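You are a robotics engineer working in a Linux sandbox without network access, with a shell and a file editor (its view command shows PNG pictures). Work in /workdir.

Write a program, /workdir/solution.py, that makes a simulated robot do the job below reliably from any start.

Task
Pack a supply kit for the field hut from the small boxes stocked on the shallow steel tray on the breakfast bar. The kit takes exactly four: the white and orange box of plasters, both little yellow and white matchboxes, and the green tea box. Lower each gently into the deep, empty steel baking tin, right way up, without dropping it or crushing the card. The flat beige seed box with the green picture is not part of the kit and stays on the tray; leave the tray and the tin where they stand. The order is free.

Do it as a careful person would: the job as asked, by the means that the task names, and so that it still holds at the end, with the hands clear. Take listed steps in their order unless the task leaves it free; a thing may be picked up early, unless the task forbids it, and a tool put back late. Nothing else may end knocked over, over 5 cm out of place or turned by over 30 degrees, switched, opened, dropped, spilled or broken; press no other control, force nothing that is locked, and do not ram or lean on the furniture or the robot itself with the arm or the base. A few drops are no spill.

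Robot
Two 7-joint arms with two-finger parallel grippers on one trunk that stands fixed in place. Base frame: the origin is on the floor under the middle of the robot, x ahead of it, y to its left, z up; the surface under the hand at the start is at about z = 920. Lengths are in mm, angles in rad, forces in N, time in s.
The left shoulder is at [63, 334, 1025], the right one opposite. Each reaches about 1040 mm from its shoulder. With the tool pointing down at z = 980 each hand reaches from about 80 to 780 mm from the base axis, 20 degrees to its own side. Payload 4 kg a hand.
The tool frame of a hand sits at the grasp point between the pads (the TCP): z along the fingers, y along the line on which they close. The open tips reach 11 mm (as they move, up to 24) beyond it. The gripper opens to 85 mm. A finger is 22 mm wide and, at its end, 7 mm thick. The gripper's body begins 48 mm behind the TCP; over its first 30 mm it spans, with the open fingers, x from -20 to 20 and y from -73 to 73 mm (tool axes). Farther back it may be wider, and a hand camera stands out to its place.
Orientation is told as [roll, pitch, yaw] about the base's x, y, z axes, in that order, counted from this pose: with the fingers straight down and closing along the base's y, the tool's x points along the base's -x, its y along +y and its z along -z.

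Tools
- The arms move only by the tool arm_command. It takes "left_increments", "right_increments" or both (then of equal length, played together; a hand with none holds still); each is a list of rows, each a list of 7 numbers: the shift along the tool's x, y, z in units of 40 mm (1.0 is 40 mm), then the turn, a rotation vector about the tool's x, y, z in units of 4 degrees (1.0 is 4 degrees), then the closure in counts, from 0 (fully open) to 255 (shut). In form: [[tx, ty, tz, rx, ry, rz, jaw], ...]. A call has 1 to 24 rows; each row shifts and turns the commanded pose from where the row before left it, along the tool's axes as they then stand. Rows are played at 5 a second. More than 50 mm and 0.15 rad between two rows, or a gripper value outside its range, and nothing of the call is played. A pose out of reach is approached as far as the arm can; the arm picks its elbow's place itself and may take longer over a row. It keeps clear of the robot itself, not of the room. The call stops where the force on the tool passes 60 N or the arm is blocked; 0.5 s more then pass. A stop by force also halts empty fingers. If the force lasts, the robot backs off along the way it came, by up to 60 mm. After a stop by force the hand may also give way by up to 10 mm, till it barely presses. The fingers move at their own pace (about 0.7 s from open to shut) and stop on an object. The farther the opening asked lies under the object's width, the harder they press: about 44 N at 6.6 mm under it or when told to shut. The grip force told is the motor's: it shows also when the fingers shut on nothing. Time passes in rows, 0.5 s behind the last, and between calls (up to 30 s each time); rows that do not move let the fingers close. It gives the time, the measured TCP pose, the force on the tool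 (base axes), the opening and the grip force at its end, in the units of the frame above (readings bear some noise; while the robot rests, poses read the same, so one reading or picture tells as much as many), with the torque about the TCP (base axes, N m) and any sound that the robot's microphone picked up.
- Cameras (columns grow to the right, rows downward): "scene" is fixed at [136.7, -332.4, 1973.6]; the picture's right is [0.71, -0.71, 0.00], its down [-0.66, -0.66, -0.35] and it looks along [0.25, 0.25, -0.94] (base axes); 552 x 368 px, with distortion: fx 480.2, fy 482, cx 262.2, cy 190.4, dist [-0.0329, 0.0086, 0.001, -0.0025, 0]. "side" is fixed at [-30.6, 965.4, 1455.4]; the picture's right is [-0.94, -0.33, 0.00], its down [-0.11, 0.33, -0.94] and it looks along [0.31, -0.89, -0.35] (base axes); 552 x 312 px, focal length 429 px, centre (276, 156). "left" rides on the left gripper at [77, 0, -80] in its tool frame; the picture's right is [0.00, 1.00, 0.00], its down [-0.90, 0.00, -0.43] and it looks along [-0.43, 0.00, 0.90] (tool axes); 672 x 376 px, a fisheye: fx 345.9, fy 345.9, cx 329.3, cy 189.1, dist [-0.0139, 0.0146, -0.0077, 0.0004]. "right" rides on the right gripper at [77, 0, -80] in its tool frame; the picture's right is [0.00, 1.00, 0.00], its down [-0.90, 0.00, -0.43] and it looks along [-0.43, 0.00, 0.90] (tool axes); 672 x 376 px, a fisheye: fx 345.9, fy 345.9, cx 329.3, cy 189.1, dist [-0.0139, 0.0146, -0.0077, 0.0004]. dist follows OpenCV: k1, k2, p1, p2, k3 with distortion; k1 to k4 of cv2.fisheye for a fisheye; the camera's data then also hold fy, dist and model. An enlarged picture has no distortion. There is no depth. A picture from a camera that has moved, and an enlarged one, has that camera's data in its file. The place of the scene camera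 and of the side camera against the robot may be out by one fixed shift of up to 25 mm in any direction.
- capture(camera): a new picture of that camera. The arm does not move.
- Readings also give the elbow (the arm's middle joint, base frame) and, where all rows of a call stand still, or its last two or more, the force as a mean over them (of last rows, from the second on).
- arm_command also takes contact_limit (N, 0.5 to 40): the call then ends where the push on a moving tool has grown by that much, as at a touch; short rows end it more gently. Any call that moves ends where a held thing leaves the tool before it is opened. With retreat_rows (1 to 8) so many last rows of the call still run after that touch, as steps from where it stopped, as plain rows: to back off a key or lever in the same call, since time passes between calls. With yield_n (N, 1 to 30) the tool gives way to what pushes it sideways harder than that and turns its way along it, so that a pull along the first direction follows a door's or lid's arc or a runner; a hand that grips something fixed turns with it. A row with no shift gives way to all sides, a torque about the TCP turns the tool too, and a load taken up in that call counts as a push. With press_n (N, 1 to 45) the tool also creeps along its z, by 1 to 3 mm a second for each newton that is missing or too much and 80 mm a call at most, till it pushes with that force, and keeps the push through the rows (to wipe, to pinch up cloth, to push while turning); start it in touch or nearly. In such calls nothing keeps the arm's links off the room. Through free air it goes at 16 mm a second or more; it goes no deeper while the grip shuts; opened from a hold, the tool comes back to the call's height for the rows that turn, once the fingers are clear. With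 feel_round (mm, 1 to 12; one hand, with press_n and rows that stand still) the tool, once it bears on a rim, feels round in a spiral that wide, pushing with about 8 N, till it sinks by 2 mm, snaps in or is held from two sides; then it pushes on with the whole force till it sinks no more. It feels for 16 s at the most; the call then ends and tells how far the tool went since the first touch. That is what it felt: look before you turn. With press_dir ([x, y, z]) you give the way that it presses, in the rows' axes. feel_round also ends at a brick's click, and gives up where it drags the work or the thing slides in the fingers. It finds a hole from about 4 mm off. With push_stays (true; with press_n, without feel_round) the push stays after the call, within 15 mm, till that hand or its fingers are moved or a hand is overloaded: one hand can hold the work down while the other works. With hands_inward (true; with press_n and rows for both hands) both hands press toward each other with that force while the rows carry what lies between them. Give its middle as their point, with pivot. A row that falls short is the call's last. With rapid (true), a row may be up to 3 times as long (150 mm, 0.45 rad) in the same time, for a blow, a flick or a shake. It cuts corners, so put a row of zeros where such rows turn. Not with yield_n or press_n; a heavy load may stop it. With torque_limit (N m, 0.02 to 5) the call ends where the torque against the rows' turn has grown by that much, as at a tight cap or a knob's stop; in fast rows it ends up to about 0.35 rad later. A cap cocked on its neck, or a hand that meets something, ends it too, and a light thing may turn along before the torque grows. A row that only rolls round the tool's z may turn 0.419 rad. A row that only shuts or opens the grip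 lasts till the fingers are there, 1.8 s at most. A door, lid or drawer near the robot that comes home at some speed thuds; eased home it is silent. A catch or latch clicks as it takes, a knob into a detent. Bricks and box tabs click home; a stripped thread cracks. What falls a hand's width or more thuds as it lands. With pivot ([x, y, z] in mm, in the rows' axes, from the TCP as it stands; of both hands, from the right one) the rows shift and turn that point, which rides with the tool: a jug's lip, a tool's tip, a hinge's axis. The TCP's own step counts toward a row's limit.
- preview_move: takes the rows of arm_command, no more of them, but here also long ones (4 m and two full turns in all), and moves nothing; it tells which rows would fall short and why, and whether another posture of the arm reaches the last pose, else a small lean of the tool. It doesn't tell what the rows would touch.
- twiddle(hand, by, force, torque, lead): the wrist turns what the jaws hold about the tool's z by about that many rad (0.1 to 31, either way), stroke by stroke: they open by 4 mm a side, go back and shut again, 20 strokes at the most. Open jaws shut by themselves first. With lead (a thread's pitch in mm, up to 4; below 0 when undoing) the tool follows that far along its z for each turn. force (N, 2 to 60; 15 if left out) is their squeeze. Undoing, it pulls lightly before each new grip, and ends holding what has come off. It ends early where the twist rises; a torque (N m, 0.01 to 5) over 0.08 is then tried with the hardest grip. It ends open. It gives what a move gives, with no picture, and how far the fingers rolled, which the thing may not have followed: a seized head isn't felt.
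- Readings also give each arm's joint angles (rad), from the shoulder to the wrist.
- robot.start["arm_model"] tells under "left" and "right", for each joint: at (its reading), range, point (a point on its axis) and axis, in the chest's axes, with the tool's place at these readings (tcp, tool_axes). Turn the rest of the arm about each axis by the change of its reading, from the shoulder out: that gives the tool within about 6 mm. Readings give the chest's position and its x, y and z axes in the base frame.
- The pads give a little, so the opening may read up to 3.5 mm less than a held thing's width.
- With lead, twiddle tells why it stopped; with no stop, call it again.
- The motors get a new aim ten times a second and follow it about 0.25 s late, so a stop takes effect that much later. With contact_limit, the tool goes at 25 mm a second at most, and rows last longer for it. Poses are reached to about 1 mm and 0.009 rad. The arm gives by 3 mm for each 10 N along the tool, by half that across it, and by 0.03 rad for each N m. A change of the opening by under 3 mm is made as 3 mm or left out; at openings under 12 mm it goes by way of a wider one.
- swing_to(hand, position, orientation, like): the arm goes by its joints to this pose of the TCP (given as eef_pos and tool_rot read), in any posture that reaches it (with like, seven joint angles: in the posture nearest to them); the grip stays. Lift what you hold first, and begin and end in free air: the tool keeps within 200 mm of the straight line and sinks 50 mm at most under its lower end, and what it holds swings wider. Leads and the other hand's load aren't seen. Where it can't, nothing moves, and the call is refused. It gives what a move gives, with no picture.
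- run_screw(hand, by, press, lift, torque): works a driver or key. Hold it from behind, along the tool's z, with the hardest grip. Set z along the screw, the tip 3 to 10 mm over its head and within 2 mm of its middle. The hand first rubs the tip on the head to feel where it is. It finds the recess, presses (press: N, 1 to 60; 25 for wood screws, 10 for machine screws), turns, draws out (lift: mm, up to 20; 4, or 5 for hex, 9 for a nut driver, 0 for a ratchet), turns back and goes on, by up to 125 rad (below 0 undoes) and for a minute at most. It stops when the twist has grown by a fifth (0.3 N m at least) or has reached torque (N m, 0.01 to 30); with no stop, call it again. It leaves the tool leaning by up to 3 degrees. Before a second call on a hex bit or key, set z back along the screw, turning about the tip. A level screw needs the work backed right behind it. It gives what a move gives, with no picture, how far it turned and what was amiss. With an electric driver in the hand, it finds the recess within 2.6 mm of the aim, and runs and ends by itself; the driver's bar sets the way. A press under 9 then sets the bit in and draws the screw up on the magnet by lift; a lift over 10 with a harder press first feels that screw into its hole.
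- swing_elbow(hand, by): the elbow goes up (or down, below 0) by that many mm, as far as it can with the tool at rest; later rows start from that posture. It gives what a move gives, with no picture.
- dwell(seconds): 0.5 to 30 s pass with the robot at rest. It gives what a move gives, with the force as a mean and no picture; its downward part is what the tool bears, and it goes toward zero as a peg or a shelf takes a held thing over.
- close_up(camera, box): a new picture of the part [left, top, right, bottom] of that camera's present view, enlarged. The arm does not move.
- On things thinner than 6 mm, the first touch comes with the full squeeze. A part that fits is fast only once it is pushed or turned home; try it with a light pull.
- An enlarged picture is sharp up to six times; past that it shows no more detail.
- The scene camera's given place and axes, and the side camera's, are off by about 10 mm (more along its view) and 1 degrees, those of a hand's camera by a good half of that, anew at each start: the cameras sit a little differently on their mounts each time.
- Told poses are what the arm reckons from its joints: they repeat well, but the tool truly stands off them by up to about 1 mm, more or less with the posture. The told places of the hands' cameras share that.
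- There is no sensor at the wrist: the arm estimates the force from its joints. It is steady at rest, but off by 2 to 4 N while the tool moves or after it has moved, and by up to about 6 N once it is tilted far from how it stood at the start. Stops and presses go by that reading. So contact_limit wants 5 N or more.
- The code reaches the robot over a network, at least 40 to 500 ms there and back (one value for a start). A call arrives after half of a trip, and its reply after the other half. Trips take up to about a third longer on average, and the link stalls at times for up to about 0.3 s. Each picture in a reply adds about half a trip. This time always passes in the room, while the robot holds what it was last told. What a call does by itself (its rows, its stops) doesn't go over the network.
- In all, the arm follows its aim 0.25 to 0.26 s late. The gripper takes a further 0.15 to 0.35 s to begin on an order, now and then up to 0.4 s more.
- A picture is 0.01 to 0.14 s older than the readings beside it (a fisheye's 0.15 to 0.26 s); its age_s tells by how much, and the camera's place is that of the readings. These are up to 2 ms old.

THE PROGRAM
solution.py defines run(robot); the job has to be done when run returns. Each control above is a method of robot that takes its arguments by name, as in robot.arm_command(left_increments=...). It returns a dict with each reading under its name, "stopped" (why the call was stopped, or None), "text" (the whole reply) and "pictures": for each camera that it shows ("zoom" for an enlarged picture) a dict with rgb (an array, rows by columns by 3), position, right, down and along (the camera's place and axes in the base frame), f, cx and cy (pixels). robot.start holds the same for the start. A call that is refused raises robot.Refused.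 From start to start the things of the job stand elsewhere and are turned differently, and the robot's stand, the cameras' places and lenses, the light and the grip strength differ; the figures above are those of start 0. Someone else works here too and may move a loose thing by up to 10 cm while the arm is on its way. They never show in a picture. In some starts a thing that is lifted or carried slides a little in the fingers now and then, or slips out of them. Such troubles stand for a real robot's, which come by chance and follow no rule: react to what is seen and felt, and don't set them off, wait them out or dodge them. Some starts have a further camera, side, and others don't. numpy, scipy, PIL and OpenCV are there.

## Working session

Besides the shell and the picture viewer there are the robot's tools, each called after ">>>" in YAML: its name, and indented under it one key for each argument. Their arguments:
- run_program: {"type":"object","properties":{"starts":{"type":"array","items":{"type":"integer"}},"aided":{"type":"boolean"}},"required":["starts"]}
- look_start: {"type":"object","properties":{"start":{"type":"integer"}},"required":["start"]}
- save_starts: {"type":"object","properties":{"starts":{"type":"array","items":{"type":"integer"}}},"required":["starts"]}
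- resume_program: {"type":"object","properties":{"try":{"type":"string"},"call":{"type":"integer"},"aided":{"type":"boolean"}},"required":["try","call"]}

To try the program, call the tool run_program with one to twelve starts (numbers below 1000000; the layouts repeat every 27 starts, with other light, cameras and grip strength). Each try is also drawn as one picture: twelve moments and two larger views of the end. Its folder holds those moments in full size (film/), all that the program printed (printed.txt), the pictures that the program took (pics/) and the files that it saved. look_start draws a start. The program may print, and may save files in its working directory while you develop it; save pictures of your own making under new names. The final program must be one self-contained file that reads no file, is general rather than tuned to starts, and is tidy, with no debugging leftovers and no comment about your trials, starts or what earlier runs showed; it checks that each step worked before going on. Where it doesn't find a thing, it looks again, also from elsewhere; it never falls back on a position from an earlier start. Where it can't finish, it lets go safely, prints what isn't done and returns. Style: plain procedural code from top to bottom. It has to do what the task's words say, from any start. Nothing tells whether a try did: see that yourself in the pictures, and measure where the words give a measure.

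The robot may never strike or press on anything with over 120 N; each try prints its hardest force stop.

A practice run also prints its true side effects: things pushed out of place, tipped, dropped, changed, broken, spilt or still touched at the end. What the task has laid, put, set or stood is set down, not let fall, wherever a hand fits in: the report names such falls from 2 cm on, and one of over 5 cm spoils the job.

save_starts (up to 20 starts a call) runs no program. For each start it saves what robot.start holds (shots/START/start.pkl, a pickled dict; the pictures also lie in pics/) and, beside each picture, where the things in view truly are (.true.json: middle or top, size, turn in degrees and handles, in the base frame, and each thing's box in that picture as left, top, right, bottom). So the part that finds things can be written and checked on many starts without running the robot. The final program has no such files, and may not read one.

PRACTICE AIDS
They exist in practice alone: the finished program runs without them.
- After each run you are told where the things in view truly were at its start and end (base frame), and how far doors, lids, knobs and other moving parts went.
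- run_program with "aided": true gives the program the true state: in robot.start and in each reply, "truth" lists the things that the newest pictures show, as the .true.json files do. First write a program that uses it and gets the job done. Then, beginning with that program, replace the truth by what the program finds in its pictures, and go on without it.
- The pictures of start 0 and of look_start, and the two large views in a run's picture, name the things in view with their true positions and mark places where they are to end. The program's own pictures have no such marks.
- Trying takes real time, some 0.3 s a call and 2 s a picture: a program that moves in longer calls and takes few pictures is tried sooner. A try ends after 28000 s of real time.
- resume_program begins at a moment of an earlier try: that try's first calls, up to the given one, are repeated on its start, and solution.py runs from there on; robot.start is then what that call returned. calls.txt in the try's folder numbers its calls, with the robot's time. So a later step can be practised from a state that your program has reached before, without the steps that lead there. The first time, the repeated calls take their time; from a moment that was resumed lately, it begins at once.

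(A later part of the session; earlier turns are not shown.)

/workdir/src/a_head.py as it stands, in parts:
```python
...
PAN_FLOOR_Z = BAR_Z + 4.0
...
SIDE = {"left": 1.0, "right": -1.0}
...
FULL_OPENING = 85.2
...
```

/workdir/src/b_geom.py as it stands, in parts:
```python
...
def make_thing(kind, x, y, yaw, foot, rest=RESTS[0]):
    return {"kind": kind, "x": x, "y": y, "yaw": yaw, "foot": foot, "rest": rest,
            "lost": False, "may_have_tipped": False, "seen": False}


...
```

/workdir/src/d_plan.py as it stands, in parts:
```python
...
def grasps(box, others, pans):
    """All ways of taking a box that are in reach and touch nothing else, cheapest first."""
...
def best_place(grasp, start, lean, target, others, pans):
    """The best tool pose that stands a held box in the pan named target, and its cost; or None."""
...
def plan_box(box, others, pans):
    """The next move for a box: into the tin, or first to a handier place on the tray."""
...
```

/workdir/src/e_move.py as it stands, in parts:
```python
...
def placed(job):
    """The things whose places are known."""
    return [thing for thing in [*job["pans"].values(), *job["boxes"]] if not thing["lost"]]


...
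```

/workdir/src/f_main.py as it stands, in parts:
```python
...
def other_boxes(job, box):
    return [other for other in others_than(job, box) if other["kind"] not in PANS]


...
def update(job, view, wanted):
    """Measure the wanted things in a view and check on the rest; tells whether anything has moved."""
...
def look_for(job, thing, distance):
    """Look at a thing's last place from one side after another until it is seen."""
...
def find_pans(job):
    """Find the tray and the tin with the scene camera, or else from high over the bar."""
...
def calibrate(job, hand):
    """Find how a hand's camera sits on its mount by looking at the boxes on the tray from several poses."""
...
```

```bash
cd /workdir && cat truthlib.py tplan.py plib.py build.sh && cut -c1-230 runs/008_start30/log.txt | grep -v "want seen\|want UNSEEN" | sed -n 30,330p
```

```text
import json,glob,pickle,numpy as np
NAMES={'box of plasters':'plasters','mountain tea box':'tea','matches box':'matches','okra seed box':'seed','coffee tray':'tray','baking tin':'tin'}
def conv(tl):
    out=[]
    for t in tl:
        if t['name'] in NAMES and 'yaw' in t:
            out.append(dict(kind=NAMES[t['name']],x=t['centre'][0],y=t['centre'][1],yaw=np.radians(t['yaw']),foot=t['foot_top_z'][0],rest=np.eye(3),tilt=t['tilt']))
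    return out
def layout(s):
    th={}
    for f in glob.glob(f'/workdir/shots/{s}/pics/*.true.json'):
        for t in json.load(open(f))['things']: th[(t['name'],tuple(t['centre']))]=t
    o=conv(th.values())
    if not any(t['kind']=='tray' for t in o):
        p=[t for t in o if t['kind']=='plasters'][0]
        o.append(dict(kind='tray',x=p['x']-50,y=p['y']-100,yaw=-np.pi/2,foot=920.,rest=np.eye(3)))
    return o
def start(s): return pickle.load(open(f'/workdir/shots/{s}/start.pkl','rb'))
import time,sys
exec(''.join(open('src/'+f).read() for f in ['a_head.py','b_geom.py','d_plan.py']))
from truthlib import *
order=sys.argv[1].split(',');tot=[];T0=time.time();rel=0
for s in range(27):
    o=layout(s);pans={t['kind']:t for t in o if t['kind'] in PANS}
    boxes=[t for t in o if t['kind'] not in PANS];line=f'{s:2d} ';t0=time.time();cs=[]
    for b in sorted([b for b in boxes if b['kind']!='seed'],key=lambda b:(order.index(b['kind'][0]),b['y'])):
        for _ in range(3):
            p=plan_box(b,[x for x in boxes if x is not b],pans)
            if p is None: line+=f"| {b['kind'][:3]} NONE ";cs.append(20);break
            line+=f"|{b['kind'][0]} {p['hand'][0]}{np.degrees(p['pose'][4]):.0f} w{p['width']:.0f} {p['cost']:.1f}{'>' if p['target']=='tray' else ''}"
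            b.update(carried(p['box'],p['pose'],p['place']));cs.append(p['cost'])
            if p['target']=='tin':break
            rel+=1
    tot.append(sum(cs))
    if len(sys.argv)>2 or max(cs)>3.5: print(line,'%.1fs'%(time.time()-t0))
print(order,np.mean(tot),rel,time.time()-T0)
exec(''.join(open('/workdir/src/'+f).read() for f in ['a_head.py','b_geom.py','c_see.py']))
from truthlib import *
from mont import mont
import time,sys
np.set_printoptions(suppress=True,precision=2,linewidth=170)
M=pickle.load(open('/workdir/mounts.pkl','rb'))
def load_view(x,mount=np.zeros(6)):
    h=x['cam']
    if h not in SIDE: return mounted(make_view(x['pic'],np.eye(3)),mount)
    job={'reply':x['reply']};T=Rotation.from_euler('xyz',x['reply'][h+'_tool_rot']).as_matrix()@np.diag([-1.,1,-1])
    v=mounted(make_view(x['pic'],T),mount);op=x['reply'][h+'_gripper_width'];g=gripper_points(op);g=g[g[:,2]>-50]
    return covered(v,[g[s*g[:,1]>op/2-1]@T.T+x['reply'][h+'_eef_pos'] for s in(-1,1)])
def draw(v,things,im=None,col=(0,0,255)):
    if im is None: im=(v['rgb'][:,:,::-1]*(.6+.4*v['clear'][...,None])).astype(np.uint8).copy()
    for t in things:
        m=pattern(t,500);P=m['marks']@turn_z(t['yaw']).T+middle(t);f=((((v['at']-P)@turn_z(t['yaw']))[:,None]*m['flanks']).sum(-1)>0).any(-1)
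        for p in project(v,P[f]): cv2.circle(im,tuple((p*16).round().astype(int).tolist()),14,col,-1,cv2.LINE_AA,4)
    return im
def short(t): return f"{t['kind'][:4]} {t['x']:.1f},{t['y']:.1f},{np.degrees(wrap(t['yaw'])):.1f} s{t.get('score',0):.0f} v{t.get('in_sight',0):.2f} c{t.get('colour',0):.2f} o{t.get('outline',0):.2f}"
#!/bin/bash
cd /workdir/src && cat a_head.py b_geom.py c_see.py d_plan.py e_move.py f_main.py "$@" > ../solution.py && cd .. && python3 -c "import solution" && wc -l solution.py
   #17 80.8 r n=24 [539.1, 47.4, 1206.1] F[-1.1, -1.1, -0.7] w85.2 g0.0  
   #18 82.4 r n=4 [540.3, 47.4, 1208.5] F[-1.2, -0.5, 0.3] w85.2 g0.0  
   #19 capture right
   #20 88.8 r n=14 [607.3, 56.4, 1115.1] F[-0.6, 0.1, 0.4] w85.2 g0.1  
   #21 capture right
   #22 94.0 r n=8 [580.0, -16.6, 1093.1] F[-2.5, -0.1, 0.3] w85.2 g0.0  
   #23 capture right
   #24 101.1 r n=16 [532.1, 148.4, 1087.4] F[0.6, -1.5, 0.6] w85.2 g0.1  
   #25 capture right
   #26 106.3 r n=7 [551.6, 42.8, 1133.2] F[-1.5, 0.2, -0.3] w85.2 g0.1  
   #27 capture right
MOUNT 16 (array([11.43,  4.26, -7.43]), array([ 0.8 , -0.08,  0.14]))
MOUNT 16 (array([12.8 ,  1.8 , -9.34]), array([ 0.64, -0.05, -0.55]))
       MOVED
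   #28 126.6 r n=14 [398.2, -297.9, 1188.0] F[-0.4, -0.5, 0.0] w85.2 g0.1  
   #29 capture right
PLAN matc 542.3,85.1,-90 s649 v1.00 c0.90 o0.73 ERR 1.1 ('right', 'tin', array([542.3 ,  85.05, 947.72,   6.29,   0.  ]), array([ 467.56, -345.31,  947.72,    6.8 ,    0.  ]), np.float64(53.0), np.float64(77.0), np.float64(1.0))
   #30 131.8 r n=15 [536.7, 82.0, 1073.9] F[-0.9, -0.9, -0.2] w77.2 g0.0  
   #31 capture right
   #32 135.1 r n=6 [541.4, 84.2, 985.3] F[-0.9, 0.5, 0.6] w77.2 g0.0  
   #33 capture right
   #34 139.2 r n=8 [541.1, 84.3, 947.4] F[-1.6, 0.7, 1.6] w77.2 g0.0  
   #35 capture right
   #36 141.8 r n=1 [541.1, 84.6, 948.0] F[-1.5, 0.7, 1.5] w52.0 g15.3  
TAKE ok
   #37 144.4 r n=7 [541.3, 84.2, 1017.7] F[-1.2, -0.1, -1.2] w52.0 g15.1  
      T matches  [542.0, 84.0, 1002.0] -90.0 0
   #38 149.1 r n=19 [467.2, -344.6, 1017.2] F[-1.3, -0.9, 1.1] w52.0 g14.7  
      T matches  [468.0, -344.0, 1001.0] -60.0 1
   #39 capture right
      T matches  [468.0, -345.0, 1001.0] -60.0 1
   #40 153.1 r n=12 [467.6, -345.5, 961.6] F[-1.9, 0.6, 0.1] w52.0 g14.6  
      T matches  [468.0, -345.0, 946.0] -60.0 1
   #41 155.8 r n=11 [467.9, -346.2, 948.1] F[-2.7, 0.1, 1.2] w52.0 g15.3 stopped in row 10 (right hand): the force on the tool changed by as much as was asked; the commanded pose now  
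      T matches  [468.0, -346.0, 932.0] -60.0 0
LOWER 0.4
   #42 157.2 r n=1 [468.0, -346.2, 948.1] F[-2.4, 0.1, 0.6] w65.2 g0.1  
   #43 159.1 r n=5 [467.8, -345.8, 985.2] F[0.2, -0.5, -1.1] w65.2 g0.0  
   #44 161.1 r n=6 [467.3, -346.2, 1075.1] F[-0.9, -0.5, -0.7] w65.2 g0.0  
   #45 capture right
PLAN matc 542.5,184.3,-90 s656 v1.00 c0.86 o0.72 ERR 0.6 ('right', 'tin', array([542.52, 180.37, 952.12,   7.86,   0.26]), array([ 462.82, -252.75,  952.12,    6.8 ,    0.26]), np.float64(36.0), np.float64(60.0), np.float64(1.3))
   #46 167.1 r n=18 [543.5, 157.1, 1070.2] F[-1.2, 0.1, 0.1] w60.4 g0.1  
   #47 capture right
       CHANGED seen tray 595.5,81.0,90 s5349 v0.53 c0.97 o0.70 ERR 4.6
       CHANGED UNSEEN tea 645.8,-4.1,-90 s2326 v1.00 c0.82 o0.63 ERR 9.0
       CHANGED seen plas 645.2,177.9,-90 s241 v1.00 c0.42 o0.66 ERR 6.9
       CHANGED UNSEEN seed 546.5,-22.2,-90 s904 v1.00 c0.99 o0.74 ERR 7.7
       MOVED
   #48 170.8 r n=6 [542.4, 180.0, 984.9] F[-0.9, -0.1, 0.6] w60.4 g0.1  
   #49 capture right
   #50 174.3 r n=7 [541.8, 179.5, 951.9] F[-0.2, 0.4, 1.5] w60.4 g0.0  
   #51 capture right
   #52 176.8 r n=1 [541.8, 179.9, 952.8] F[-1.0, -0.8, 0.5] w35.2 g15.4  
TAKE ok
   #53 179.3 r n=7 [541.1, 179.5, 1022.7] F[-1.1, -0.9, 0.9] w35.2 g15.9  
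      T matches  [541.0, 183.0, 1002.0] -90.0 1
   #54 183.9 r n=19 [464.6, -253.3, 1023.8] F[0.8, -0.6, 1.3] w35.2 g15.4  
      T matches  [468.0, -251.0, 1003.0] -150.0 0
   #55 capture right
      T matches  [468.0, -251.0, 1002.0] -150.0 0
   #56 188.0 r n=12 [463.4, -252.1, 965.6] F[-0.3, -1.2, -0.5] w35.2 g15.0  
      T matches  [467.0, -250.0, 944.0] -150.0 0
   #57 190.6 r n=11 [462.8, -252.2, 953.3] F[-0.4, -1.1, 0.7] w35.2 g15.3 stopped in row 9 (right hand): the force on the tool changed by as much as was asked; the commanded pose now l 
      T matches  [466.0, -250.0, 932.0] -150.0 0
LOWER 1.2
   #58 192.0 r n=1 [462.8, -252.2, 953.3] F[-0.4, -1.1, 0.4] w47.6 g0.0  
   #59 193.8 r n=5 [462.8, -252.6, 985.4] F[-0.3, -0.1, 0.3] w47.6 g0.1  
   #60 195.8 r n=6 [443.2, -264.1, 1072.2] F[1.0, -0.2, 0.5] w47.6 g0.1  
   #61 capture right
PLAN tea 645.8,-4.1,-90 s2326 v1.00 c0.82 o0.63 ERR 9.0 ('left', 'tin', array([645.79,  -3.62, 978.83,   4.71,   0.26]), array([ 384.79, -269.53,  978.83,    5.23,    0.26]), np.float64(60.0), np.float64(84.0), np.float64(1.9))
   #62 201.4 r n=15 [260.8, -619.7, 1201.1] F[-1.6, -1.2, 0.4] w47.6 g0.0  
   #63 206.8 l n=23 [623.7, 29.0, 1125.4] F[0.0, -0.5, 1.1] w85.2 g0.0  
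   #64 capture left
       CHANGED seen seed 540.2,-17.2,-90 s908 v1.00 c0.93 o0.83 ERR 2.2
       MOVED
   #65 210.6 l n=6 [640.0, 3.8, 1038.2] F[0.5, -0.4, 1.1] w85.2 g0.0  
   #66 capture left
       CHANGED seen tray 588.0,83.0,90 s5494 v0.57 c0.97 o0.71 ERR 4.1
       CHANGED UNSEEN plas 637.5,180.0,-90 s241 v1.00 c0.42 o0.66 ERR 6.0
       CHANGED seen seed 532.8,-15.3,-90 s908 v1.00 c0.93 o0.83 ERR 9.2
       MOVED
   #67 215.6 l n=12 [640.8, 4.4, 978.5] F[-0.6, 0.6, 0.8] w85.2 g0.0  
   #68 capture left
   #69 218.2 l n=1 [641.2, 4.1, 979.2] F[-0.6, 1.0, 1.2] w58.8 g11.8  
      T mountain [641.0, 4.0, 959.0] -90.0 0
TAKE ok
   #70 220.5 l n=7 [641.2, 4.2, 1049.7] F[-2.1, 0.3, 0.6] w58.8 g11.5  
      T mountain [641.0, 4.0, 1029.0] -90.0 0
   #71 224.7 l n=17 [383.9, -268.9, 1048.2] F[-0.3, -0.5, -0.2] w58.8 g11.4  
      T mountain [384.0, -269.0, 1028.0] -60.0 0
   #72 capture left
       CHANGED UNSEEN matc 433.4,-288.0,30 s731 v1.00 c0.91 o0.70 ERR 50.1
       CHANGED UNSEEN matc 430.7,-192.6,30 s615 v1.00 c0.96 o0.72 ERR 67.4
       MOVED
   #73 228.2 l n=6 [349.0, -213.1, 1020.3] F[1.1, -3.1, 3.5] w58.8 g14.0  
      T mountain [349.0, -213.0, 1001.0] -60.0 6
   #74 capture left
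       CHANGED UNSEEN matc 393.8,-218.8,31 s731 v1.00 c0.91 o0.70 ERR 78.7
       CHANGED UNSEEN matc 390.4,-123.4,30 s615 v1.00 c0.96 o0.72 ERR 147.5
       CHANGED seen seed 540.8,-17.1,-90 s373 v0.80 c0.64 o0.70 ERR 1.6
       MOVED
   #75 231.6 l n=6 [309.2, -143.4, 1017.4] F[1.3, -1.6, 5.5] w58.8 g14.5  
      T baking t [436.0, -292.0, 945.0] 119.0 0
      T matches  [464.0, -248.0, 932.0] -151.0 0
      T matches  [466.0, -344.0, 932.0] -60.0 0
      T mountain [310.0, -145.0, 1000.0] -60.0 11
   #76 capture left
   #77 233.8 l n=5 [308.7, -143.0, 1015.5] F[0.7, -0.3, -1.2] w58.8 g14.1 stopped in row 2 (left hand): the force on the tool changed by as much as was asked; the commanded pose now li 
      T mountain [310.0, -144.0, 999.0] -60.0 14
   #78 235.4 l n=23 [308.8, -143.0, 1014.9] F[1.2, -0.3, -0.8] w58.8 g14.1 stopped in row 4 (left hand): the force on the tool changed by as much as was asked; the commanded pose now li 
      T mountain [310.0, -144.0, 998.0] -60.0 14
   #79 236.8 l n=23 [309.2, -143.1, 1015.1] F[1.8, 0.0, -0.2] w58.8 g14.3 stopped in row 3 (left hand): the force on the tool changed by as much as was asked; the commanded pose now li 
      T mountain [310.0, -144.0, 999.0] -60.0 14
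LOWER 36.3
   #80 238.5 l n=4 [308.9, -143.9, 1016.6] F[1.7, -1.1, -1.0] w58.8 g14.0  
      T mountain [310.0, -145.0, 1000.0] -59.0 14
   #81 241.0 l n=7 [308.6, -143.8, 1077.4] F[0.5, 0.5, 0.2] w58.8 g13.3  
      T mountain [310.0, -145.0, 1061.0] -60.0 14
   #82 244.8 l n=15 [556.7, 60.7, 1076.9] F[-1.7, -2.0, -0.5] w58.8 g13.7  
      T mountain [559.0, 61.0, 1060.0] 0.0 15
   #83 capture left
      T mountain [558.0, 61.0, 1060.0] 0.0 15
   #84 249.9 l n=17 [558.4, 59.0, 992.3] F[-0.1, -0.1, -0.6] w58.8 g13.5  
      T mountain [560.0, 59.0, 976.0] 0.0 14
   #85 251.7 l n=11 [558.3, 58.6, 988.4] F[0.1, -1.2, -0.2] w58.8 g14.0 stopped in row 5 (left hand): the force on the tool changed by as much as was asked; the commanded pose now li 
      T mountain [560.0, 59.0, 972.0] 0.0 13
   #86 253.3 l n=9 [558.1, 59.0, 986.6] F[-0.3, -1.6, 0.0] w58.8 g14.0 stopped in row 4 (left hand): the force on the tool changed by as much as was asked; the commanded pose now li 
      T mountain [560.0, 59.0, 970.0] 0.0 11
LOWER 7.8
   #87 254.7 l n=1 [558.1, 59.1, 987.1] F[-0.2, -1.4, 0.1] w72.0 g0.1  
      T mountain [563.0, 60.0, 959.0] 0.0 0
   #88 256.7 l n=6 [557.8, 59.2, 1039.6] F[0.0, -0.8, -0.3] w72.0 g0.0  
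   #89 258.7 l n=6 [535.3, 59.2, 1125.9] F[-0.9, -1.5, 0.7] w72.0 g0.0  
   #90 capture left
PLAN tea 561.5,59.3,-0 s3552 v1.00 c0.93 o0.73 ERR 1.7 ('left', 'tin', array([561.51,  59.25, 978.89,  -0.01,   0.  ]), array([ 309.23, -144.15,  978.89,    5.24,    0.  ]), np.float64(60.0), np.float64(84.0), np.float64(1.5))
   #91 262.6 l n=6 [561.5, 59.3, 1129.0] F[0.1, -1.2, 1.4] w84.0 g0.0  
   #92 264.2 l n=4 [561.3, 59.0, 1128.9] F[0.4, -0.7, 1.0] w84.0 g0.0  
   #93 capture left
   #94 267.5 l n=6 [562.8, 59.8, 1038.5] F[0.7, 0.3, 0.2] w84.0 g0.0  
   #95 capture left
       CHANGED seen tray 595.0,83.5,90 s3707 v0.38 c0.97 o0.69 ERR 3.0
       CHANGED seen plas 645.4,180.0,-90 s241 v1.00 c0.42 o0.66 ERR 5.2
       CHANGED seen seed 547.0,-16.2,-90 s373 v0.80 c0.64 o0.70 ERR 5.0
       MOVED
   #96 271.9 l n=12 [563.2, 58.3, 978.3] F[-1.7, -0.8, 1.0] w84.0 g0.1  
   #97 capture left
   #98 273.4 l n=1 [563.2, 58.1, 978.8] F[-1.7, -0.8, 1.0] w84.0 g0.1  
   #99 275.6 l n=7 [563.2, 58.2, 1039.1] F[0.0, -1.2, 0.4] w84.0 g0.0  
   #100 277.6 l n=6 [563.1, 57.8, 1128.6] F[-0.9, -1.5, 0.2] w84.0 g0.0  
TAKE FAILED
   #101 280.1 l n=8 [526.9, 78.7, 1161.9] F[1.2, -1.0, -1.1] w84.0 g0.0  
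   #102 capture left
       CHANGED seen matc 464.3,-250.3,-60 s712 v0.94 c0.88 o0.66 ERR 2.3
       MOVED
FIND True tea 561.8,58.7,-0 s3546 v1.00 c0.93 o0.73 ERR 1.7
PLAN tea 561.8,58.7,-0 s3546 v1.00 c0.93 o0.73 ERR 1.7 ('left', 'tin', array([561.8 ,  58.72, 978.89,  -0.01,   0.  ]), array([ 363.17, -235.82,  978.89,    5.24,    0.  ]), np.float64(60.0), np.float64(84.0), np.float64(1.2))
   #103 287.8 l n=8 [561.1, 58.5, 1128.8] F[-1.7, -0.4, 0.8] w84.0 g0.1  
   #104 capture left
   #105 291.5 l n=6 [563.3, 59.8, 1038.9] F[-0.7, 1.2, -1.3] w84.0 g0.0  
   #106 capture left
   #107 294.3 l n=4 [562.1, 58.2, 1040.1] F[-0.2, 1.4, -1.6] w84.0 g0.0  
   #108 297.8 l n=13 [562.1, 59.4, 977.9] F[-0.1, -0.7, 0.1] w84.0 g0.0  
   #109 capture left
   #110 299.3 l n=1 [562.1, 59.3, 978.4] F[0.0, -0.7, 0.1] w84.0 g0.1  
   #111 301.5 l n=7 [562.3, 59.8, 1039.0] F[-1.4, 0.4, -0.4] w84.0 g0.0  
   #112 303.5 l n=6 [561.8, 58.9, 1128.7] F[0.5, 1.1, -0.5] w84.0 g0.0  
TAKE FAILED
   #113 306.0 l n=8 [526.6, 78.1, 1162.5] F[1.9, -2.0, -1.8] w84.0 g0.1  
   #114 capture left
FIND True tea 561.8,58.7,-0 s3588 v1.00 c0.93 o0.73 ERR 1.7
PLAN tea 561.8,58.7,-0 s3588 v1.00 c0.93 o0.73 ERR 1.7 ('left', 'tin', array([561.8 ,  58.72, 978.89,  -0.01,   0.  ]), array([ 363.17, -235.82,  978.89,    5.24,    0.  ]), np.float64(60.0), np.float64(84.0), np.float64(1.2))
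   #115 313.1 l n=8 [561.7, 58.7, 1128.9] F[-1.1, 0.2, 0.5] w84.0 g0.1  
   #116 capture left
   #117 317.0 l n=6 [562.1, 59.6, 1038.9] F[-0.6, 0.0, -0.6] w84.0 g0.0  
   #118 capture left
   #119 321.6 l n=13 [562.6, 59.2, 979.0] F[-1.4, 0.4, 1.2] w84.0 g0.1  
   #120 capture left
   #121 323.2 l n=1 [562.6, 59.1, 979.5] F[-1.4, 0.3, 1.3] w84.0 g0.1  
   #122 325.2 l n=6 [562.2, 59.8, 1038.6] F[-1.3, -0.7, -0.5] w84.0 g0.0  
   #123 327.3 l n=6 [562.5, 58.8, 1128.8] F[-0.5, -0.4, -0.1] w84.0 g0.1  
TAKE FAILED
   #124 329.7 l n=8 [525.8, 78.4, 1162.0] F[1.1, -1.9, 0.7] w84.0 g0.1  
   #125 331.3 l n=4 [527.1, 78.0, 1161.1] F[0.5, -1.4, 1.2] w84.0 g0.1  
   #126 capture left
FIND True tea 562.1,59.0,-0 s3579 v1.00 c0.93 o0.74 ERR 1.4
PLAN plas 645.4,180.0,-90 s241 v1.00 c0.42 o0.66 ERR 5.2 ('left', 'tin', array([ 645.4 ,  180.02, 1019.09,    4.7 ,    0.  ]), array([ 376.87, -214.04, 1019.09,    5.24,    0.  ]), np.float64(26.0), np.float64(50.0), np.float64(0.
   #127 340.0 l n=13 [604.3, 190.9, 1164.2] F[-0.4, -0.8, 1.1] w50.0 g0.0  
   #128 capture left
   #129 343.3 l n=6 [640.9, 182.5, 1074.3] F[-0.2, -1.5, 1.0] w50.0 g0.1  
   #130 capture left
   #131 347.8 l n=12 [640.6, 182.4, 1018.9] F[0.4, 0.2, 0.7] w50.0 g0.1  
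   #132 capture left
   #133 350.5 l n=1 [641.6, 182.8, 1019.4] F[-0.1, 0.4, 0.9] w25.2 g16.5  
      T box of p [642.0, 184.0, 977.0] -90.0 0
TAKE ok
   #134 353.3 l n=9 [641.6, 182.3, 1118.6] F[-0.9, -0.6, -1.7] w25.2 g15.6  
      T box of p [641.0, 183.0, 1076.0] -90.0 0
   #135 358.2 l n=20 [363.0, -191.3, 1117.7] F[-2.2, -0.6, 0.5] w25.2 g16.0  
      T box of p [362.0, -190.0, 1075.0] -60.0 0
   #136 capture left
      T box of p [363.0, -190.0, 1075.0] -60.0 0
       CHANGED UNSEEN matc 537.2,-377.3,-61 s712 v0.94 c0.88 o0.66 ERR 78.6
       CHANGED UNSEEN matc 464.2,-249.8,29 s615 v1.00 c0.96 o0.72 ERR 1.8
       MOVED
   #137 364.6 l n=21 [408.6, -200.2, 1067.8] F[0.1, -0.6, -0.2] w25.2 g15.9  
      T box of p [408.0, -201.0, 1025.0] 30.0 0
   #138 capture left
      T box of p [408.0, -200.0, 1025.0] 30.0 0
       CHANGED seen matc 465.7,-344.8,29 s718 v1.00 c0.84 o0.70 ERR 0.9
       MOVED
   #139 367.5 l n=4 [409.2, -200.7, 1047.6] F[0.2, 0.0, -0.8] w25.2 g15.5  
      T box of p [408.0, -201.0, 1005.0] 30.0 0
   #140 capture left
   #141 369.8 l n=3 [408.3, -200.2, 1033.1] F[0.5, 0.3, -0.2] w25.2 g15.8  
      T box of p [407.0, -200.0, 990.0] 30.0 0
   #142 372.8 l n=12 [408.7, -200.4, 1019.3] F[-1.5, -0.1, 0.1] w25.2 g15.2 stopped in row 11 (left hand): the force on the tool changed by as much as was asked; the commanded pose now l 
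      T box of p [408.0, -201.0, 977.0] 30.0 0
LOWER 0.2
   #143 374.0 l n=1 [408.6, -200.5, 1019.3] F[-1.8, -0.3, -0.2] w37.6 g0.1  
      T box of p [407.0, -201.0, 976.0] 30.0 0
   #144 376.0 l n=6 [406.2, -197.0, 1073.9] F[-1.1, -0.1, -1.0] w37.6 g0.0  
   #145 378.0 l n=6 [367.1, -137.7, 1164.5] F[-0.1, -1.4, -0.5] w37.6 g0.1  
   #146 capture left
PLAN tea 562.1,59.0,-0 s3579 v1.00 c0.93 o0.74 ERR 1.4 ('right', 'tin', array([580.05,  58.83, 978.89,  -0.01,   0.  ]), array([ 391.67, -298.67,  978.89,    5.5 ,    0.  ]), np.float64(60.0), np.float64(84.0), np.float64(3.2))
   #147 388.5 l n=24 [258.4, 619.1, 1201.5] F[-1.4, 0.2, -1.3] w37.6 g0.1  
   #148 389.5 l n=1 [258.3, 618.8, 1201.6] F[-1.4, 0.1, -1.3] w37.6 g0.1  
   #149 391.1 l n=4 [260.1, 620.3, 1200.1] F[-1.5, 0.2, -0.5] w37.6 g0.1  
   #150 396.5 r n=23 [537.8, 28.0, 1129.1] F[-1.6, -1.3, 1.0] w84.4 g0.0  
   #151 capture right
   #152 400.3 r n=6 [580.6, 58.3, 1038.3] F[-0.6, -1.2, -1.4] w84.4 g0.0  
   #153 capture right
   #154 404.8 r n=12 [581.4, 59.0, 978.3] F[-1.5, 0.5, -0.8] w84.4 g0.0  
   #155 capture right
   #156 406.7 r n=1 [581.2, 59.4, 979.0] F[-1.5, 0.8, -0.3] w58.8 g11.1  
      T mountain [563.0, 59.0, 959.0] -1.0 0
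TAKE ok
   #157 409.8 r n=10 [549.0, 36.1, 1108.8] F[-0.6, 0.4, -1.4] w58.8 g11.5  
      T mountain [531.0, 36.0, 1089.0] -1.0 0
   #158 414.0 r n=17 [391.8, -299.7, 1110.6] F[-1.4, 0.4, -0.1] w58.8 g11.9  
      T mountain [378.0, -287.0, 1091.0] -45.0 0
   #159 capture right
   #160 420.5 r n=24 [392.3, -299.4, 992.3] F[-0.3, -0.7, -1.3] w58.8 g11.3  
      T mountain [379.0, -286.0, 972.0] -45.0 0
   #161 423.2 r n=11 [391.8, -297.9, 979.1] F[-1.9, 0.3, 0.8] w58.8 g12.0 stopped in row 9 (right hand): the force on the tool changed by as much as was asked; the commanded pose now l 
      T mountain [378.0, -285.0, 959.0] -45.0 0
LOWER 0.2
   #162 424.7 r n=1 [391.9, -297.9, 979.2] F[-1.7, 0.3, 0.4] w72.4 g0.0  
      T mountain [379.0, -285.0, 959.0] -45.0 0
   #163 426.7 r n=6 [392.0, -298.7, 1039.3] F[-0.6, -0.8, 0.5] w72.4 g0.1  
   #164 428.7 r n=6 [390.8, -297.7, 1128.6] F[-0.4, -1.2, -0.3] w72.4 g0.1  
   #165 capture right
   #166 433.1 r n=12 [397.8, -297.6, 1187.6] F[0.5, 0.0, -0.1] w85.2 g0.0  
   #167 capture right
   #168 437.4 r n=13 [260.3, -620.4, 1199.8] F[-1.0, 0.1, 1.2] w85.2 g0.1  
   #169 439.0 r n=4 [260.7, -620.1, 1199.8] F[-1.4, 0.2, 1.5] w85.2 g0.0  
real time 946 cpu 104
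```

```bash
cd /workdir && cat > t7.py <<'EOF'
exec(''.join(open('src/'+f).read() for f in ['a_head.py','b_geom.py','d_plan.py']))
np.set_printoptions(suppress=True,precision=2,linewidth=170)
R=np.radians
pans={'tin':make_thing('tin',416,-378.8,R(72),920),'tray':make_thing('tray',389,82.9,R(90),920)}
tea=make_thing('tea',434.9,0.5,R(-90),924)
oth=[make_thing('plasters',435.5,180.8,R(-90),924),make_thing('seed',335.6,-19.1,R(-90),924),make_thing('matches',398,-434.6,R(-18),924),make_thing('matches',427.4,-345.2,R(-18),924)]
G=grasps(tea,oth,pans);print(len(G))
for g in G[:10]:
    print(g['hand'],g['pose'],g['opening'],round(g['cost'],2),best_place(g,g['pose'],g['pose'][4],'tin',oth,pans),best_place(g,g['pose'],g['pose'][4],'tray',oth,pans))
print(plan_box(tea,oth,pans))
EOF
python3 t7.py; python3 tplan.py m,t,p v
```

```text
422
right [434.9    0.5  978.89   1.57   0.  ] 84.0 0.76 (array([ 445.22, -288.88,  978.89,    5.97,    0.  ]), np.float64(1.746791038687935)) (array([359.  ,  59.57, 978.89,   6.28,   0.  ]), np.float64(1.353475327832281))
left [434.9    0.5  978.89  -1.57   0.  ] 84.0 0.76 None (array([359.  ,  59.57, 978.89,   6.28,   0.  ]), np.float64(1.3457450595747034))
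right [434.9    0.01 978.83   1.57   0.26] 84.0 0.87 (array([ 466.49, -295.79,  978.83,    5.97,    0.26]), np.float64(1.8649356739668654)) (array([358.51,  59.57, 978.83,   6.28,   0.26]), np.float64(1.3535210345082616))
left [434.9    0.99 978.83  -1.57   0.26] 84.0 0.87 (array([ 423.01, -281.67,  978.83,    5.97,    0.26]), np.float64(2.013723601173821)) (array([358.51,  59.57, 978.83,   6.28,   0.26]), np.float64(1.3457694106268885))
right [434.9   -0.3  978.71   1.57   0.44] 84.0 1.06 None (array([358.2 ,  59.57, 978.71,   6.28,   0.44]), np.float64(1.3535500509422402))
left [434.9    1.3  978.71  -1.57   0.44] 84.0 1.06 None (array([358.2 ,  59.57, 978.71,   6.28,   0.44]), np.float64(1.3457848863601993))
right [434.9   18.5  978.89   1.57   0.  ] 84.0 1.12 (array([ 484.07, -301.51,  978.89,    5.97,    0.  ]), np.float64(1.748381798239818)) (array([377.  ,  59.57, 978.89,   6.28,   0.  ]), np.float64(1.351910123096706))
left [434.9  -17.5  978.89  -1.57   0.  ] 84.0 1.12 None (array([377.  ,  59.57, 978.89,   6.28,   0.  ]), np.float64(1.3449307943271651))
right [434.9  -17.5  978.89   1.57   0.  ] 84.0 1.12 (array([ 449.84, -290.38,  978.89,    5.97,    0.  ]), np.float64(1.6746676768777715)) (array([341.  ,  59.57, 978.89,   6.28,   0.  ]), np.float64(1.355275431890047))
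left [434.9   18.5  978.89  -1.57   0.  ] 84.0 1.12 None (array([341.  ,  59.57, 978.89,   6.28,   0.  ]), np.float64(1.3467281937104651))
{'box': {'kind': 'tea', 'x': 434.9, 'y': 0.5, 'yaw': np.float64(-1.5707963267948966), 'foot': 924, 'rest': array([[1., 0., 0.],
       [0., 1., 0.],
       [0., 0., 1.]]), 'lost': False, 'may_have_tipped': False, 'seen': False}, 'hand': 'right', 'pose': array([434.9 ,   0.5 , 978.89,   1.57,   0.  ]), 'width': np.float64(60.0), 'opening': np.float64(84.0), 'cost': np.float64(2.506498678134828), 'target': 'tin', 'place': array([ 445.22, -288.88,  978.89,    5.97,    0.  ])}
 0 |m r0 w53 1.1|m r15 w36 1.3|t r0 w60 1.7|p r0 w26 0.7 1.9s
 1 |m r0 w53 1.0|m r15 w36 1.4|t l15 w60 2.1|p l25 w26 1.2 2.4s
 2 |m l0 w53 1.2|m l0 w36 1.4|t l0 w60 3.3|p l15 w26 1.0 3.3s
 3 |m r0 w53 1.0|m r15 w36 1.4|t l15 w60 1.9|p l25 w26 1.1 2.0s
 4 |m r15 w53 1.0|m r25 w36 1.4|t r25 w60 1.8|p l35 w26 1.7 1.8s
 5 |m r0 w53 1.0|m r15 w36 1.4|t r15 w60 2.0|p r35 w26 1.3 2.5s
 6 |m l15 w53 1.2|m l15 w36 1.5|t r15 w60 3.2|p l15 w26 1.2 2.6s
 7 |m r15 w53 1.1|m l25 w36 1.7|t r25 w60 1.9|p l35 w26 2.2 1.7s
 8 |m r0 w53 1.0|m r15 w36 1.3|t r0 w60 1.8|p r25 w26 0.9 2.6s
 9 |m r0 w53 1.0|m r15 w36 1.3|t r0 w60 1.6|p r35 w26 1.3 1.4s
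10 |m r0 w53 1.1|m r15 w36 1.3|t r0 w60 1.8|p r15 w26 0.7 2.4s
11 |m r15 w53 1.0|m r35 w36 1.7|t r55 w60 5.0>|t r25 w60 2.2|p l35 w72 2.8 2.9s
12 |m r15 w53 1.1|m r35 w36 1.7|t r35 w60 2.1|p l25 w26 1.6 1.3s
13 |m r0 w53 1.0|m r15 w36 1.4|t r0 w60 1.8|p r25 w26 0.9 2.5s
14 |m r0 w53 1.1|m r15 w36 1.1|t r0 w60 1.5|p r35 w26 1.3 1.1s
15 |m r0 w53 1.1|m r15 w36 1.2|t r0 w60 1.3|p r25 w26 1.2 1.4s
16 |m r15 w53 1.1|m r25 w36 1.4|t r25 w60 1.9|p l15 w26 1.4 1.5s
17 |m r0 w53 1.0|m r15 w36 1.4|t r15 w60 2.1|p l25 w26 1.2 2.6s
18 |m r0 w53 1.1|m r15 w36 1.3|t r0 w60 1.5|p r15 w26 0.9 1.4s
19 |m r0 w53 1.1|m r15 w36 1.3|t r0 w60 1.8|p r15 w26 0.7 1.7s
20 |m r0 w53 1.1|m r15 w36 1.3|t r0 w60 1.9|p r25 w26 1.0 2.2s
21 |m r0 w53 1.1|m r15 w36 1.3|t r15 w60 2.0|p l25 w26 1.6 1.7s
22 |m l15 w53 1.3|m l0 w36 1.6|t l35 w60 2.0|p l15 w26 1.3 1.2s
23 |m r0 w53 1.1|m r15 w36 1.3|t r0 w60 1.8|p r15 w26 0.8 2.8s
24 |m r15 w53 1.0|m r25 w36 1.4|t r15 w60 1.6|p l0 w26 1.4>|p r15 w26 0.8 5.7s
25 |m l15 w53 1.4|m l25 w36 1.7|t r35 w60 2.7|p l25 w26 1.4 3.0s
26 |m r0 w53 1.0|m r15 w36 1.4|t r0 w60 1.6|p l15 w26 1.3 1.8s
['m', 't', 'p'] 5.912456287032889 2 59.467212200164795
```

```bash
cd /workdir && cat > t7.py <<'EOF'
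exec(''.join(open('src/'+f).read() for f in ['a_head.py','b_geom.py','c_see.py','d_plan.py','e_move.py','f_main.py']))
import pickle
np.set_printoptions(suppress=True,precision=2,linewidth=170)
from plib import load_view
V=pickle.load(open('runs/008_start0/views.pkl','rb'))
print([(v['n'],v['cam']) for v in V])
R=np.radians
for dy in (0,0.2,-0.2,360,0.01):
  for foot in (924,920):
    pans={'tin':make_thing('tin',416,-378.8,R(72),920),'tray':make_thing('tray',389,82.9,R(90),920)}
    tea=make_thing('tea',434.9,0.5,R(-90+dy),foot)
    oth=[make_thing('plasters',435.5,180.8,R(-90),924),make_thing('seed',335.6,-19.1,R(-90),924),make_thing('matches',398,-434.6,R(-18),924),make_thing('matches',427.4,-345.2,R(-18),924)]
    G=grasps(tea,oth,pans);g=G[0]
    print(dy,foot,len(G),g['hand'],g['pose'],best_place(g,g['pose'],g['pose'][4],'tin',oth,pans))
EOF
python3 t7.py
```

```text
[(3, 'scene'), (5, 'left'), (7, 'left'), (9, 'left'), (11, 'left'), (14, 'left'), (20, 'right'), (23, 'right'), (26, 'right'), (28, 'right'), (30, 'right'), (32, 'right'), (34, 'right'), (36, 'right'), (39, 'right'), (43, 'right'), (49, 'right'), (51, 'right'), (53, 'right'), (56, 'right'), (58, 'right'), (60, 'right'), (64, 'right'), (70, 'right'), (73, 'right'), (75, 'right'), (77, 'right'), (82, 'right'), (88, 'right'), (92, 'right')]
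0 924 422 right [434.9    0.5  978.89   1.57   0.  ] (array([ 445.22, -288.88,  978.89,    5.97,    0.  ]), np.float64(1.746791038687935))
0 920 418 right [434.9    0.5  974.89   1.57   0.  ] (array([ 445.22, -288.88,  978.89,    5.97,    0.  ]), np.float64(1.746791038687935))
0.2 924 422 left [434.9    0.5  978.89  -1.57   0.  ] None
0.2 920 418 left [434.9    0.5  974.89  -1.57   0.  ] None
-0.2 924 421 right [434.9    0.5  978.89   1.57   0.  ] (array([ 445.22, -288.88,  978.89,    5.97,    0.  ]), np.float64(1.746791038687936))
-0.2 920 417 right [434.9    0.5  974.89   1.57   0.  ] (array([ 445.22, -288.88,  978.89,    5.97,    0.  ]), np.float64(1.746791038687936))
360 924 422 right [434.9    0.5  978.89   7.85   0.  ] (array([ 445.22, -288.88,  978.89,    5.97,    0.  ]), np.float64(1.7467910386879328))
360 920 418 right [434.9    0.5  974.89   7.85   0.  ] (array([ 445.22, -288.88,  978.89,    5.97,    0.  ]), np.float64(1.7467910386879328))
0.01 924 422 right [434.9    0.5  978.89   1.57   0.  ] (array([ 445.22, -288.88,  978.89,    5.97,    0.  ]), np.float64(1.746791038687935))
0.01 920 418 right [434.9    0.5  974.89   1.57   0.  ] (array([ 445.22, -288.88,  978.89,    5.97,    0.  ]), np.float64(1.746791038687935))
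```

```bash
cd /workdir && cat > t7.py <<'EOF'
exec(''.join(open('src/'+f).read() for f in ['a_head.py','b_geom.py','c_see.py','d_plan.py','e_move.py','f_main.py']))
import pickle
np.set_printoptions(suppress=True,precision=2,linewidth=170)
V=pickle.load(open('runs/008_start0/views.pkl','rb'))
class Rb:
    def capture(s,camera):
        v=V.pop(0);assert v['cam']==camera;job['reply']=v['reply'];return {'pictures':{camera:v['pic']}}
job={"robot":Rb(),"reply":None,"working":None,"pans":{},"boxes":[],"opening":dict.fromkeys(SIDE,FULL_OPENING),"mounts":dict.fromkeys(SIDE,np.zeros(6))}
def go(*a):return True
find_pans(job);tray,tin=job["pans"]["tray"],job["pans"]["tin"]
job["boxes"]=[dict(make_thing(kind,tray["x"],tray["y"],0.0,PAN_FLOOR_Z),lost=True) for kind in("tea","plasters","matches","matches","seed")]
for h in SIDE: calibrate(job,h)
look_for(job,tin,340)
for t in placed(job):print(t)
job.pop('robot');pickle.dump(job,open('v/job0.pkl','wb'))
b=job['boxes'][0];print(plan_box(b,other_boxes(job,b),job['pans']))
EOF
OMP_NUM_THREADS=1 python3 t7.py
```

```text
Traceback (most recent call last):
  File "/workdir/t7.py", line 13, in <module>
    look_for(job,tin,340)
    ~~~~~~~~^^^^^^^^^^^^^
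  File "<string>", line 897, in look_for
  File "<string>", line 889, in view_of
  File "<string>", line 839, in take_view
  File "/workdir/t7.py", line 7, in capture
    v=V.pop(0);assert v['cam']==camera;job['reply']=v['reply'];return {'pictures':{camera:v['pic']}}
                      ^^^^^^^^^^^^^^^^
AssertionError
```

```bash
cd /workdir && sed -i 's/^def go(\*a):return True/def go(job,h,p):\n    job["working"]=h;return True/' t7.py && OMP_NUM_THREADS=1 python3 t7.py
```

```text
{'kind': 'tin', 'x': np.float64(416.0), 'y': np.float64(-378.75), 'yaw': np.float64(1.2514179763960307), 'foot': 920.0, 'rest': array([[1., 0., 0.],
       [0., 1., 0.],
       [0., 0., 1.]]), 'lost': False, 'may_have_tipped': False, 'seen': True, 'score': np.float64(9575.96541960986), 'in_sight': np.float64(0.9397901628567318), 'colour': np.float64(0.882496872672507), 'outline': np.float64(0.7855559203357628)}
{'kind': 'tray', 'x': np.float64(389.0), 'y': np.float64(82.875), 'yaw': np.float64(1.5672117679713673), 'foot': 920.0, 'rest': array([[1., 0., 0.],
       [0., 1., 0.],
       [0., 0., 1.]]), 'lost': False, 'may_have_tipped': False, 'seen': True, 'score': np.float64(6388.74218581789), 'in_sight': np.float64(0.84667943133617), 'colour': np.float64(0.5875509608360076), 'outline': np.float64(0.5247416304720813)}
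{'kind': 'tea', 'x': np.float64(434.92983460001255), 'y': np.float64(0.519322990284806), 'yaw': np.float64(4.716555647051355), 'foot': 924.0, 'rest': array([[1., 0., 0.],
       [0., 1., 0.],
       [0., 0., 1.]]), 'lost': False, 'may_have_tipped': False, 'seen': True, 'score': np.float64(2805.34483714476), 'in_sight': np.float64(0.9998640984271213), 'colour': np.float64(0.848583476999836), 'outline': np.float64(0.7386328135949396)}
{'kind': 'plasters', 'x': np.float64(435.4886390474451), 'y': np.float64(180.76179707315015), 'yaw': np.float64(4.713451071887956), 'foot': 924.0, 'rest': array([[1., 0., 0.],
       [0., 1., 0.],
       [0., 0., 1.]]), 'lost': False, 'may_have_tipped': False, 'seen': False, 'score': np.float64(199.4014157506428), 'in_sight': np.float64(0.929346829376776), 'colour': np.float64(0.5673874949112775), 'outline': np.float64(0.7168200792366431)}
{'kind': 'matches', 'x': np.float64(335.6565489837626), 'y': np.float64(81.10174609798959), 'yaw': np.float64(4.706506627443515), 'foot': 924.0, 'rest': array([[1., 0., 0.],
       [0., 1., 0.],
       [0., 0., 1.]]), 'lost': False, 'may_have_tipped': False, 'seen': True, 'score': np.float64(658.9752975806582), 'in_sight': np.float64(0.999494520504101), 'colour': np.float64(0.8809025337110592), 'outline': np.float64(0.7583652723401104)}
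{'kind': 'matches', 'x': np.float64(335.4918397260169), 'y': np.float64(181.1000246496662), 'yaw': np.float64(4.715940589707663), 'foot': 924.0, 'rest': array([[1., 0., 0.],
       [0., 1., 0.],
       [0., 0., 1.]]), 'lost': False, 'may_have_tipped': False, 'seen': False, 'score': np.float64(680.4598638548612), 'in_sight': np.float64(0.9995043217300071), 'colour': np.float64(0.8672487599068973), 'outline': np.float64(0.7508319333033378)}
{'kind': 'seed', 'x': np.float64(335.5653845729848), 'y': np.float64(-19.14357399319003), 'yaw': np.float64(4.7190556470513565), 'foot': 924.0, 'rest': array([[1., 0., 0.],
       [0., 1., 0.],
       [0., 0., 1.]]), 'lost': False, 'may_have_tipped': False, 'seen': True, 'score': np.float64(924.2793127870029), 'in_sight': np.float64(0.9997358942621981), 'colour': np.float64(0.9758861071661147), 'outline': np.float64(0.7303991581806752)}
{'box': {'kind': 'tea', 'x': np.float64(434.92983460001255), 'y': np.float64(0.519322990284806), 'yaw': np.float64(4.716555647051355), 'foot': 924.0, 'rest': array([[1., 0., 0.],
       [0., 1., 0.],
       [0., 0., 1.]]), 'lost': False, 'may_have_tipped': False, 'seen': True, 'score': np.float64(2805.34483714476), 'in_sight': np.float64(0.9998640984271213), 'colour': np.float64(0.848583476999836), 'outline': np.float64(0.7386328135949396)}, 'hand': 'right', 'pose': array([434.93,   0.52, 978.89,   7.86,   0.  ]), 'width': np.float64(60.0), 'opening': np.float64(84.0), 'cost': np.float64(1.1846238104572882), 'target': 'tin', 'place': array([ 393.74, -446.07,  978.89,    5.96,    0.  ])}
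```

```bash
cd /workdir && cat > t8.py <<'EOF'
exec(''.join(open('src/'+f).read() for f in ['a_head.py','b_geom.py','c_see.py','d_plan.py','e_move.py','f_main.py']))
import pickle,time
np.set_printoptions(suppress=True,precision=2,linewidth=170)
job=pickle.load(open('v/job0.pkl','rb'));B=job['boxes'];pans=job['pans']
B[2].update(x=398,y=-434.6,yaw=np.radians(-18));B[3].update(x=427.4,y=-345.2,yaw=np.radians(-18))
b=B[0];t=time.time();p=plan_box(b,other_boxes(job,b),pans);print(p and (p['hand'],p['pose'],p['place'],p['cost']),time.time()-t)
G=grasps(b,other_boxes(job,b),pans)
for g in G[:6]: print(g['hand'],g['pose'],g['opening'],round(g['cost'],2),best_place(g,g['pose'],g['pose'][4],'tin',other_boxes(job,b),pans))
EOF
OMP_NUM_THREADS=1 python3 t8.py; diff runs/008_start0/solution.py solution.py | head
```

```text
('right', array([434.93,   0.52, 978.89,   7.86,   0.  ]), array([ 445.69, -288.99,  978.89,    5.96,    0.  ]), np.float64(2.5103887626546726)) 3.010227918624878
left [434.93   0.52 978.89   4.72   0.  ] 84.0 0.76 None
right [434.93   0.52 978.89   7.86   0.  ] 84.0 0.76 (array([ 445.69, -288.99,  978.89,    5.96,    0.  ]), np.float64(1.750488489999067))
left [434.93   1.01 978.83   4.72   0.26] 84.0 0.87 (array([ 423.52, -281.66,  978.83,    5.96,    0.26]), np.float64(2.0160055804820383))
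right [434.93   0.03 978.83   7.86   0.26] 84.0 0.87 (array([ 466.92, -296.01,  978.83,    5.96,    0.26]), np.float64(1.869855664256524))
left [434.93   1.32 978.71   4.72   0.44] 84.0 1.06 None
right [434.93  -0.28 978.71   7.86   0.44] 84.0 1.06 None
```

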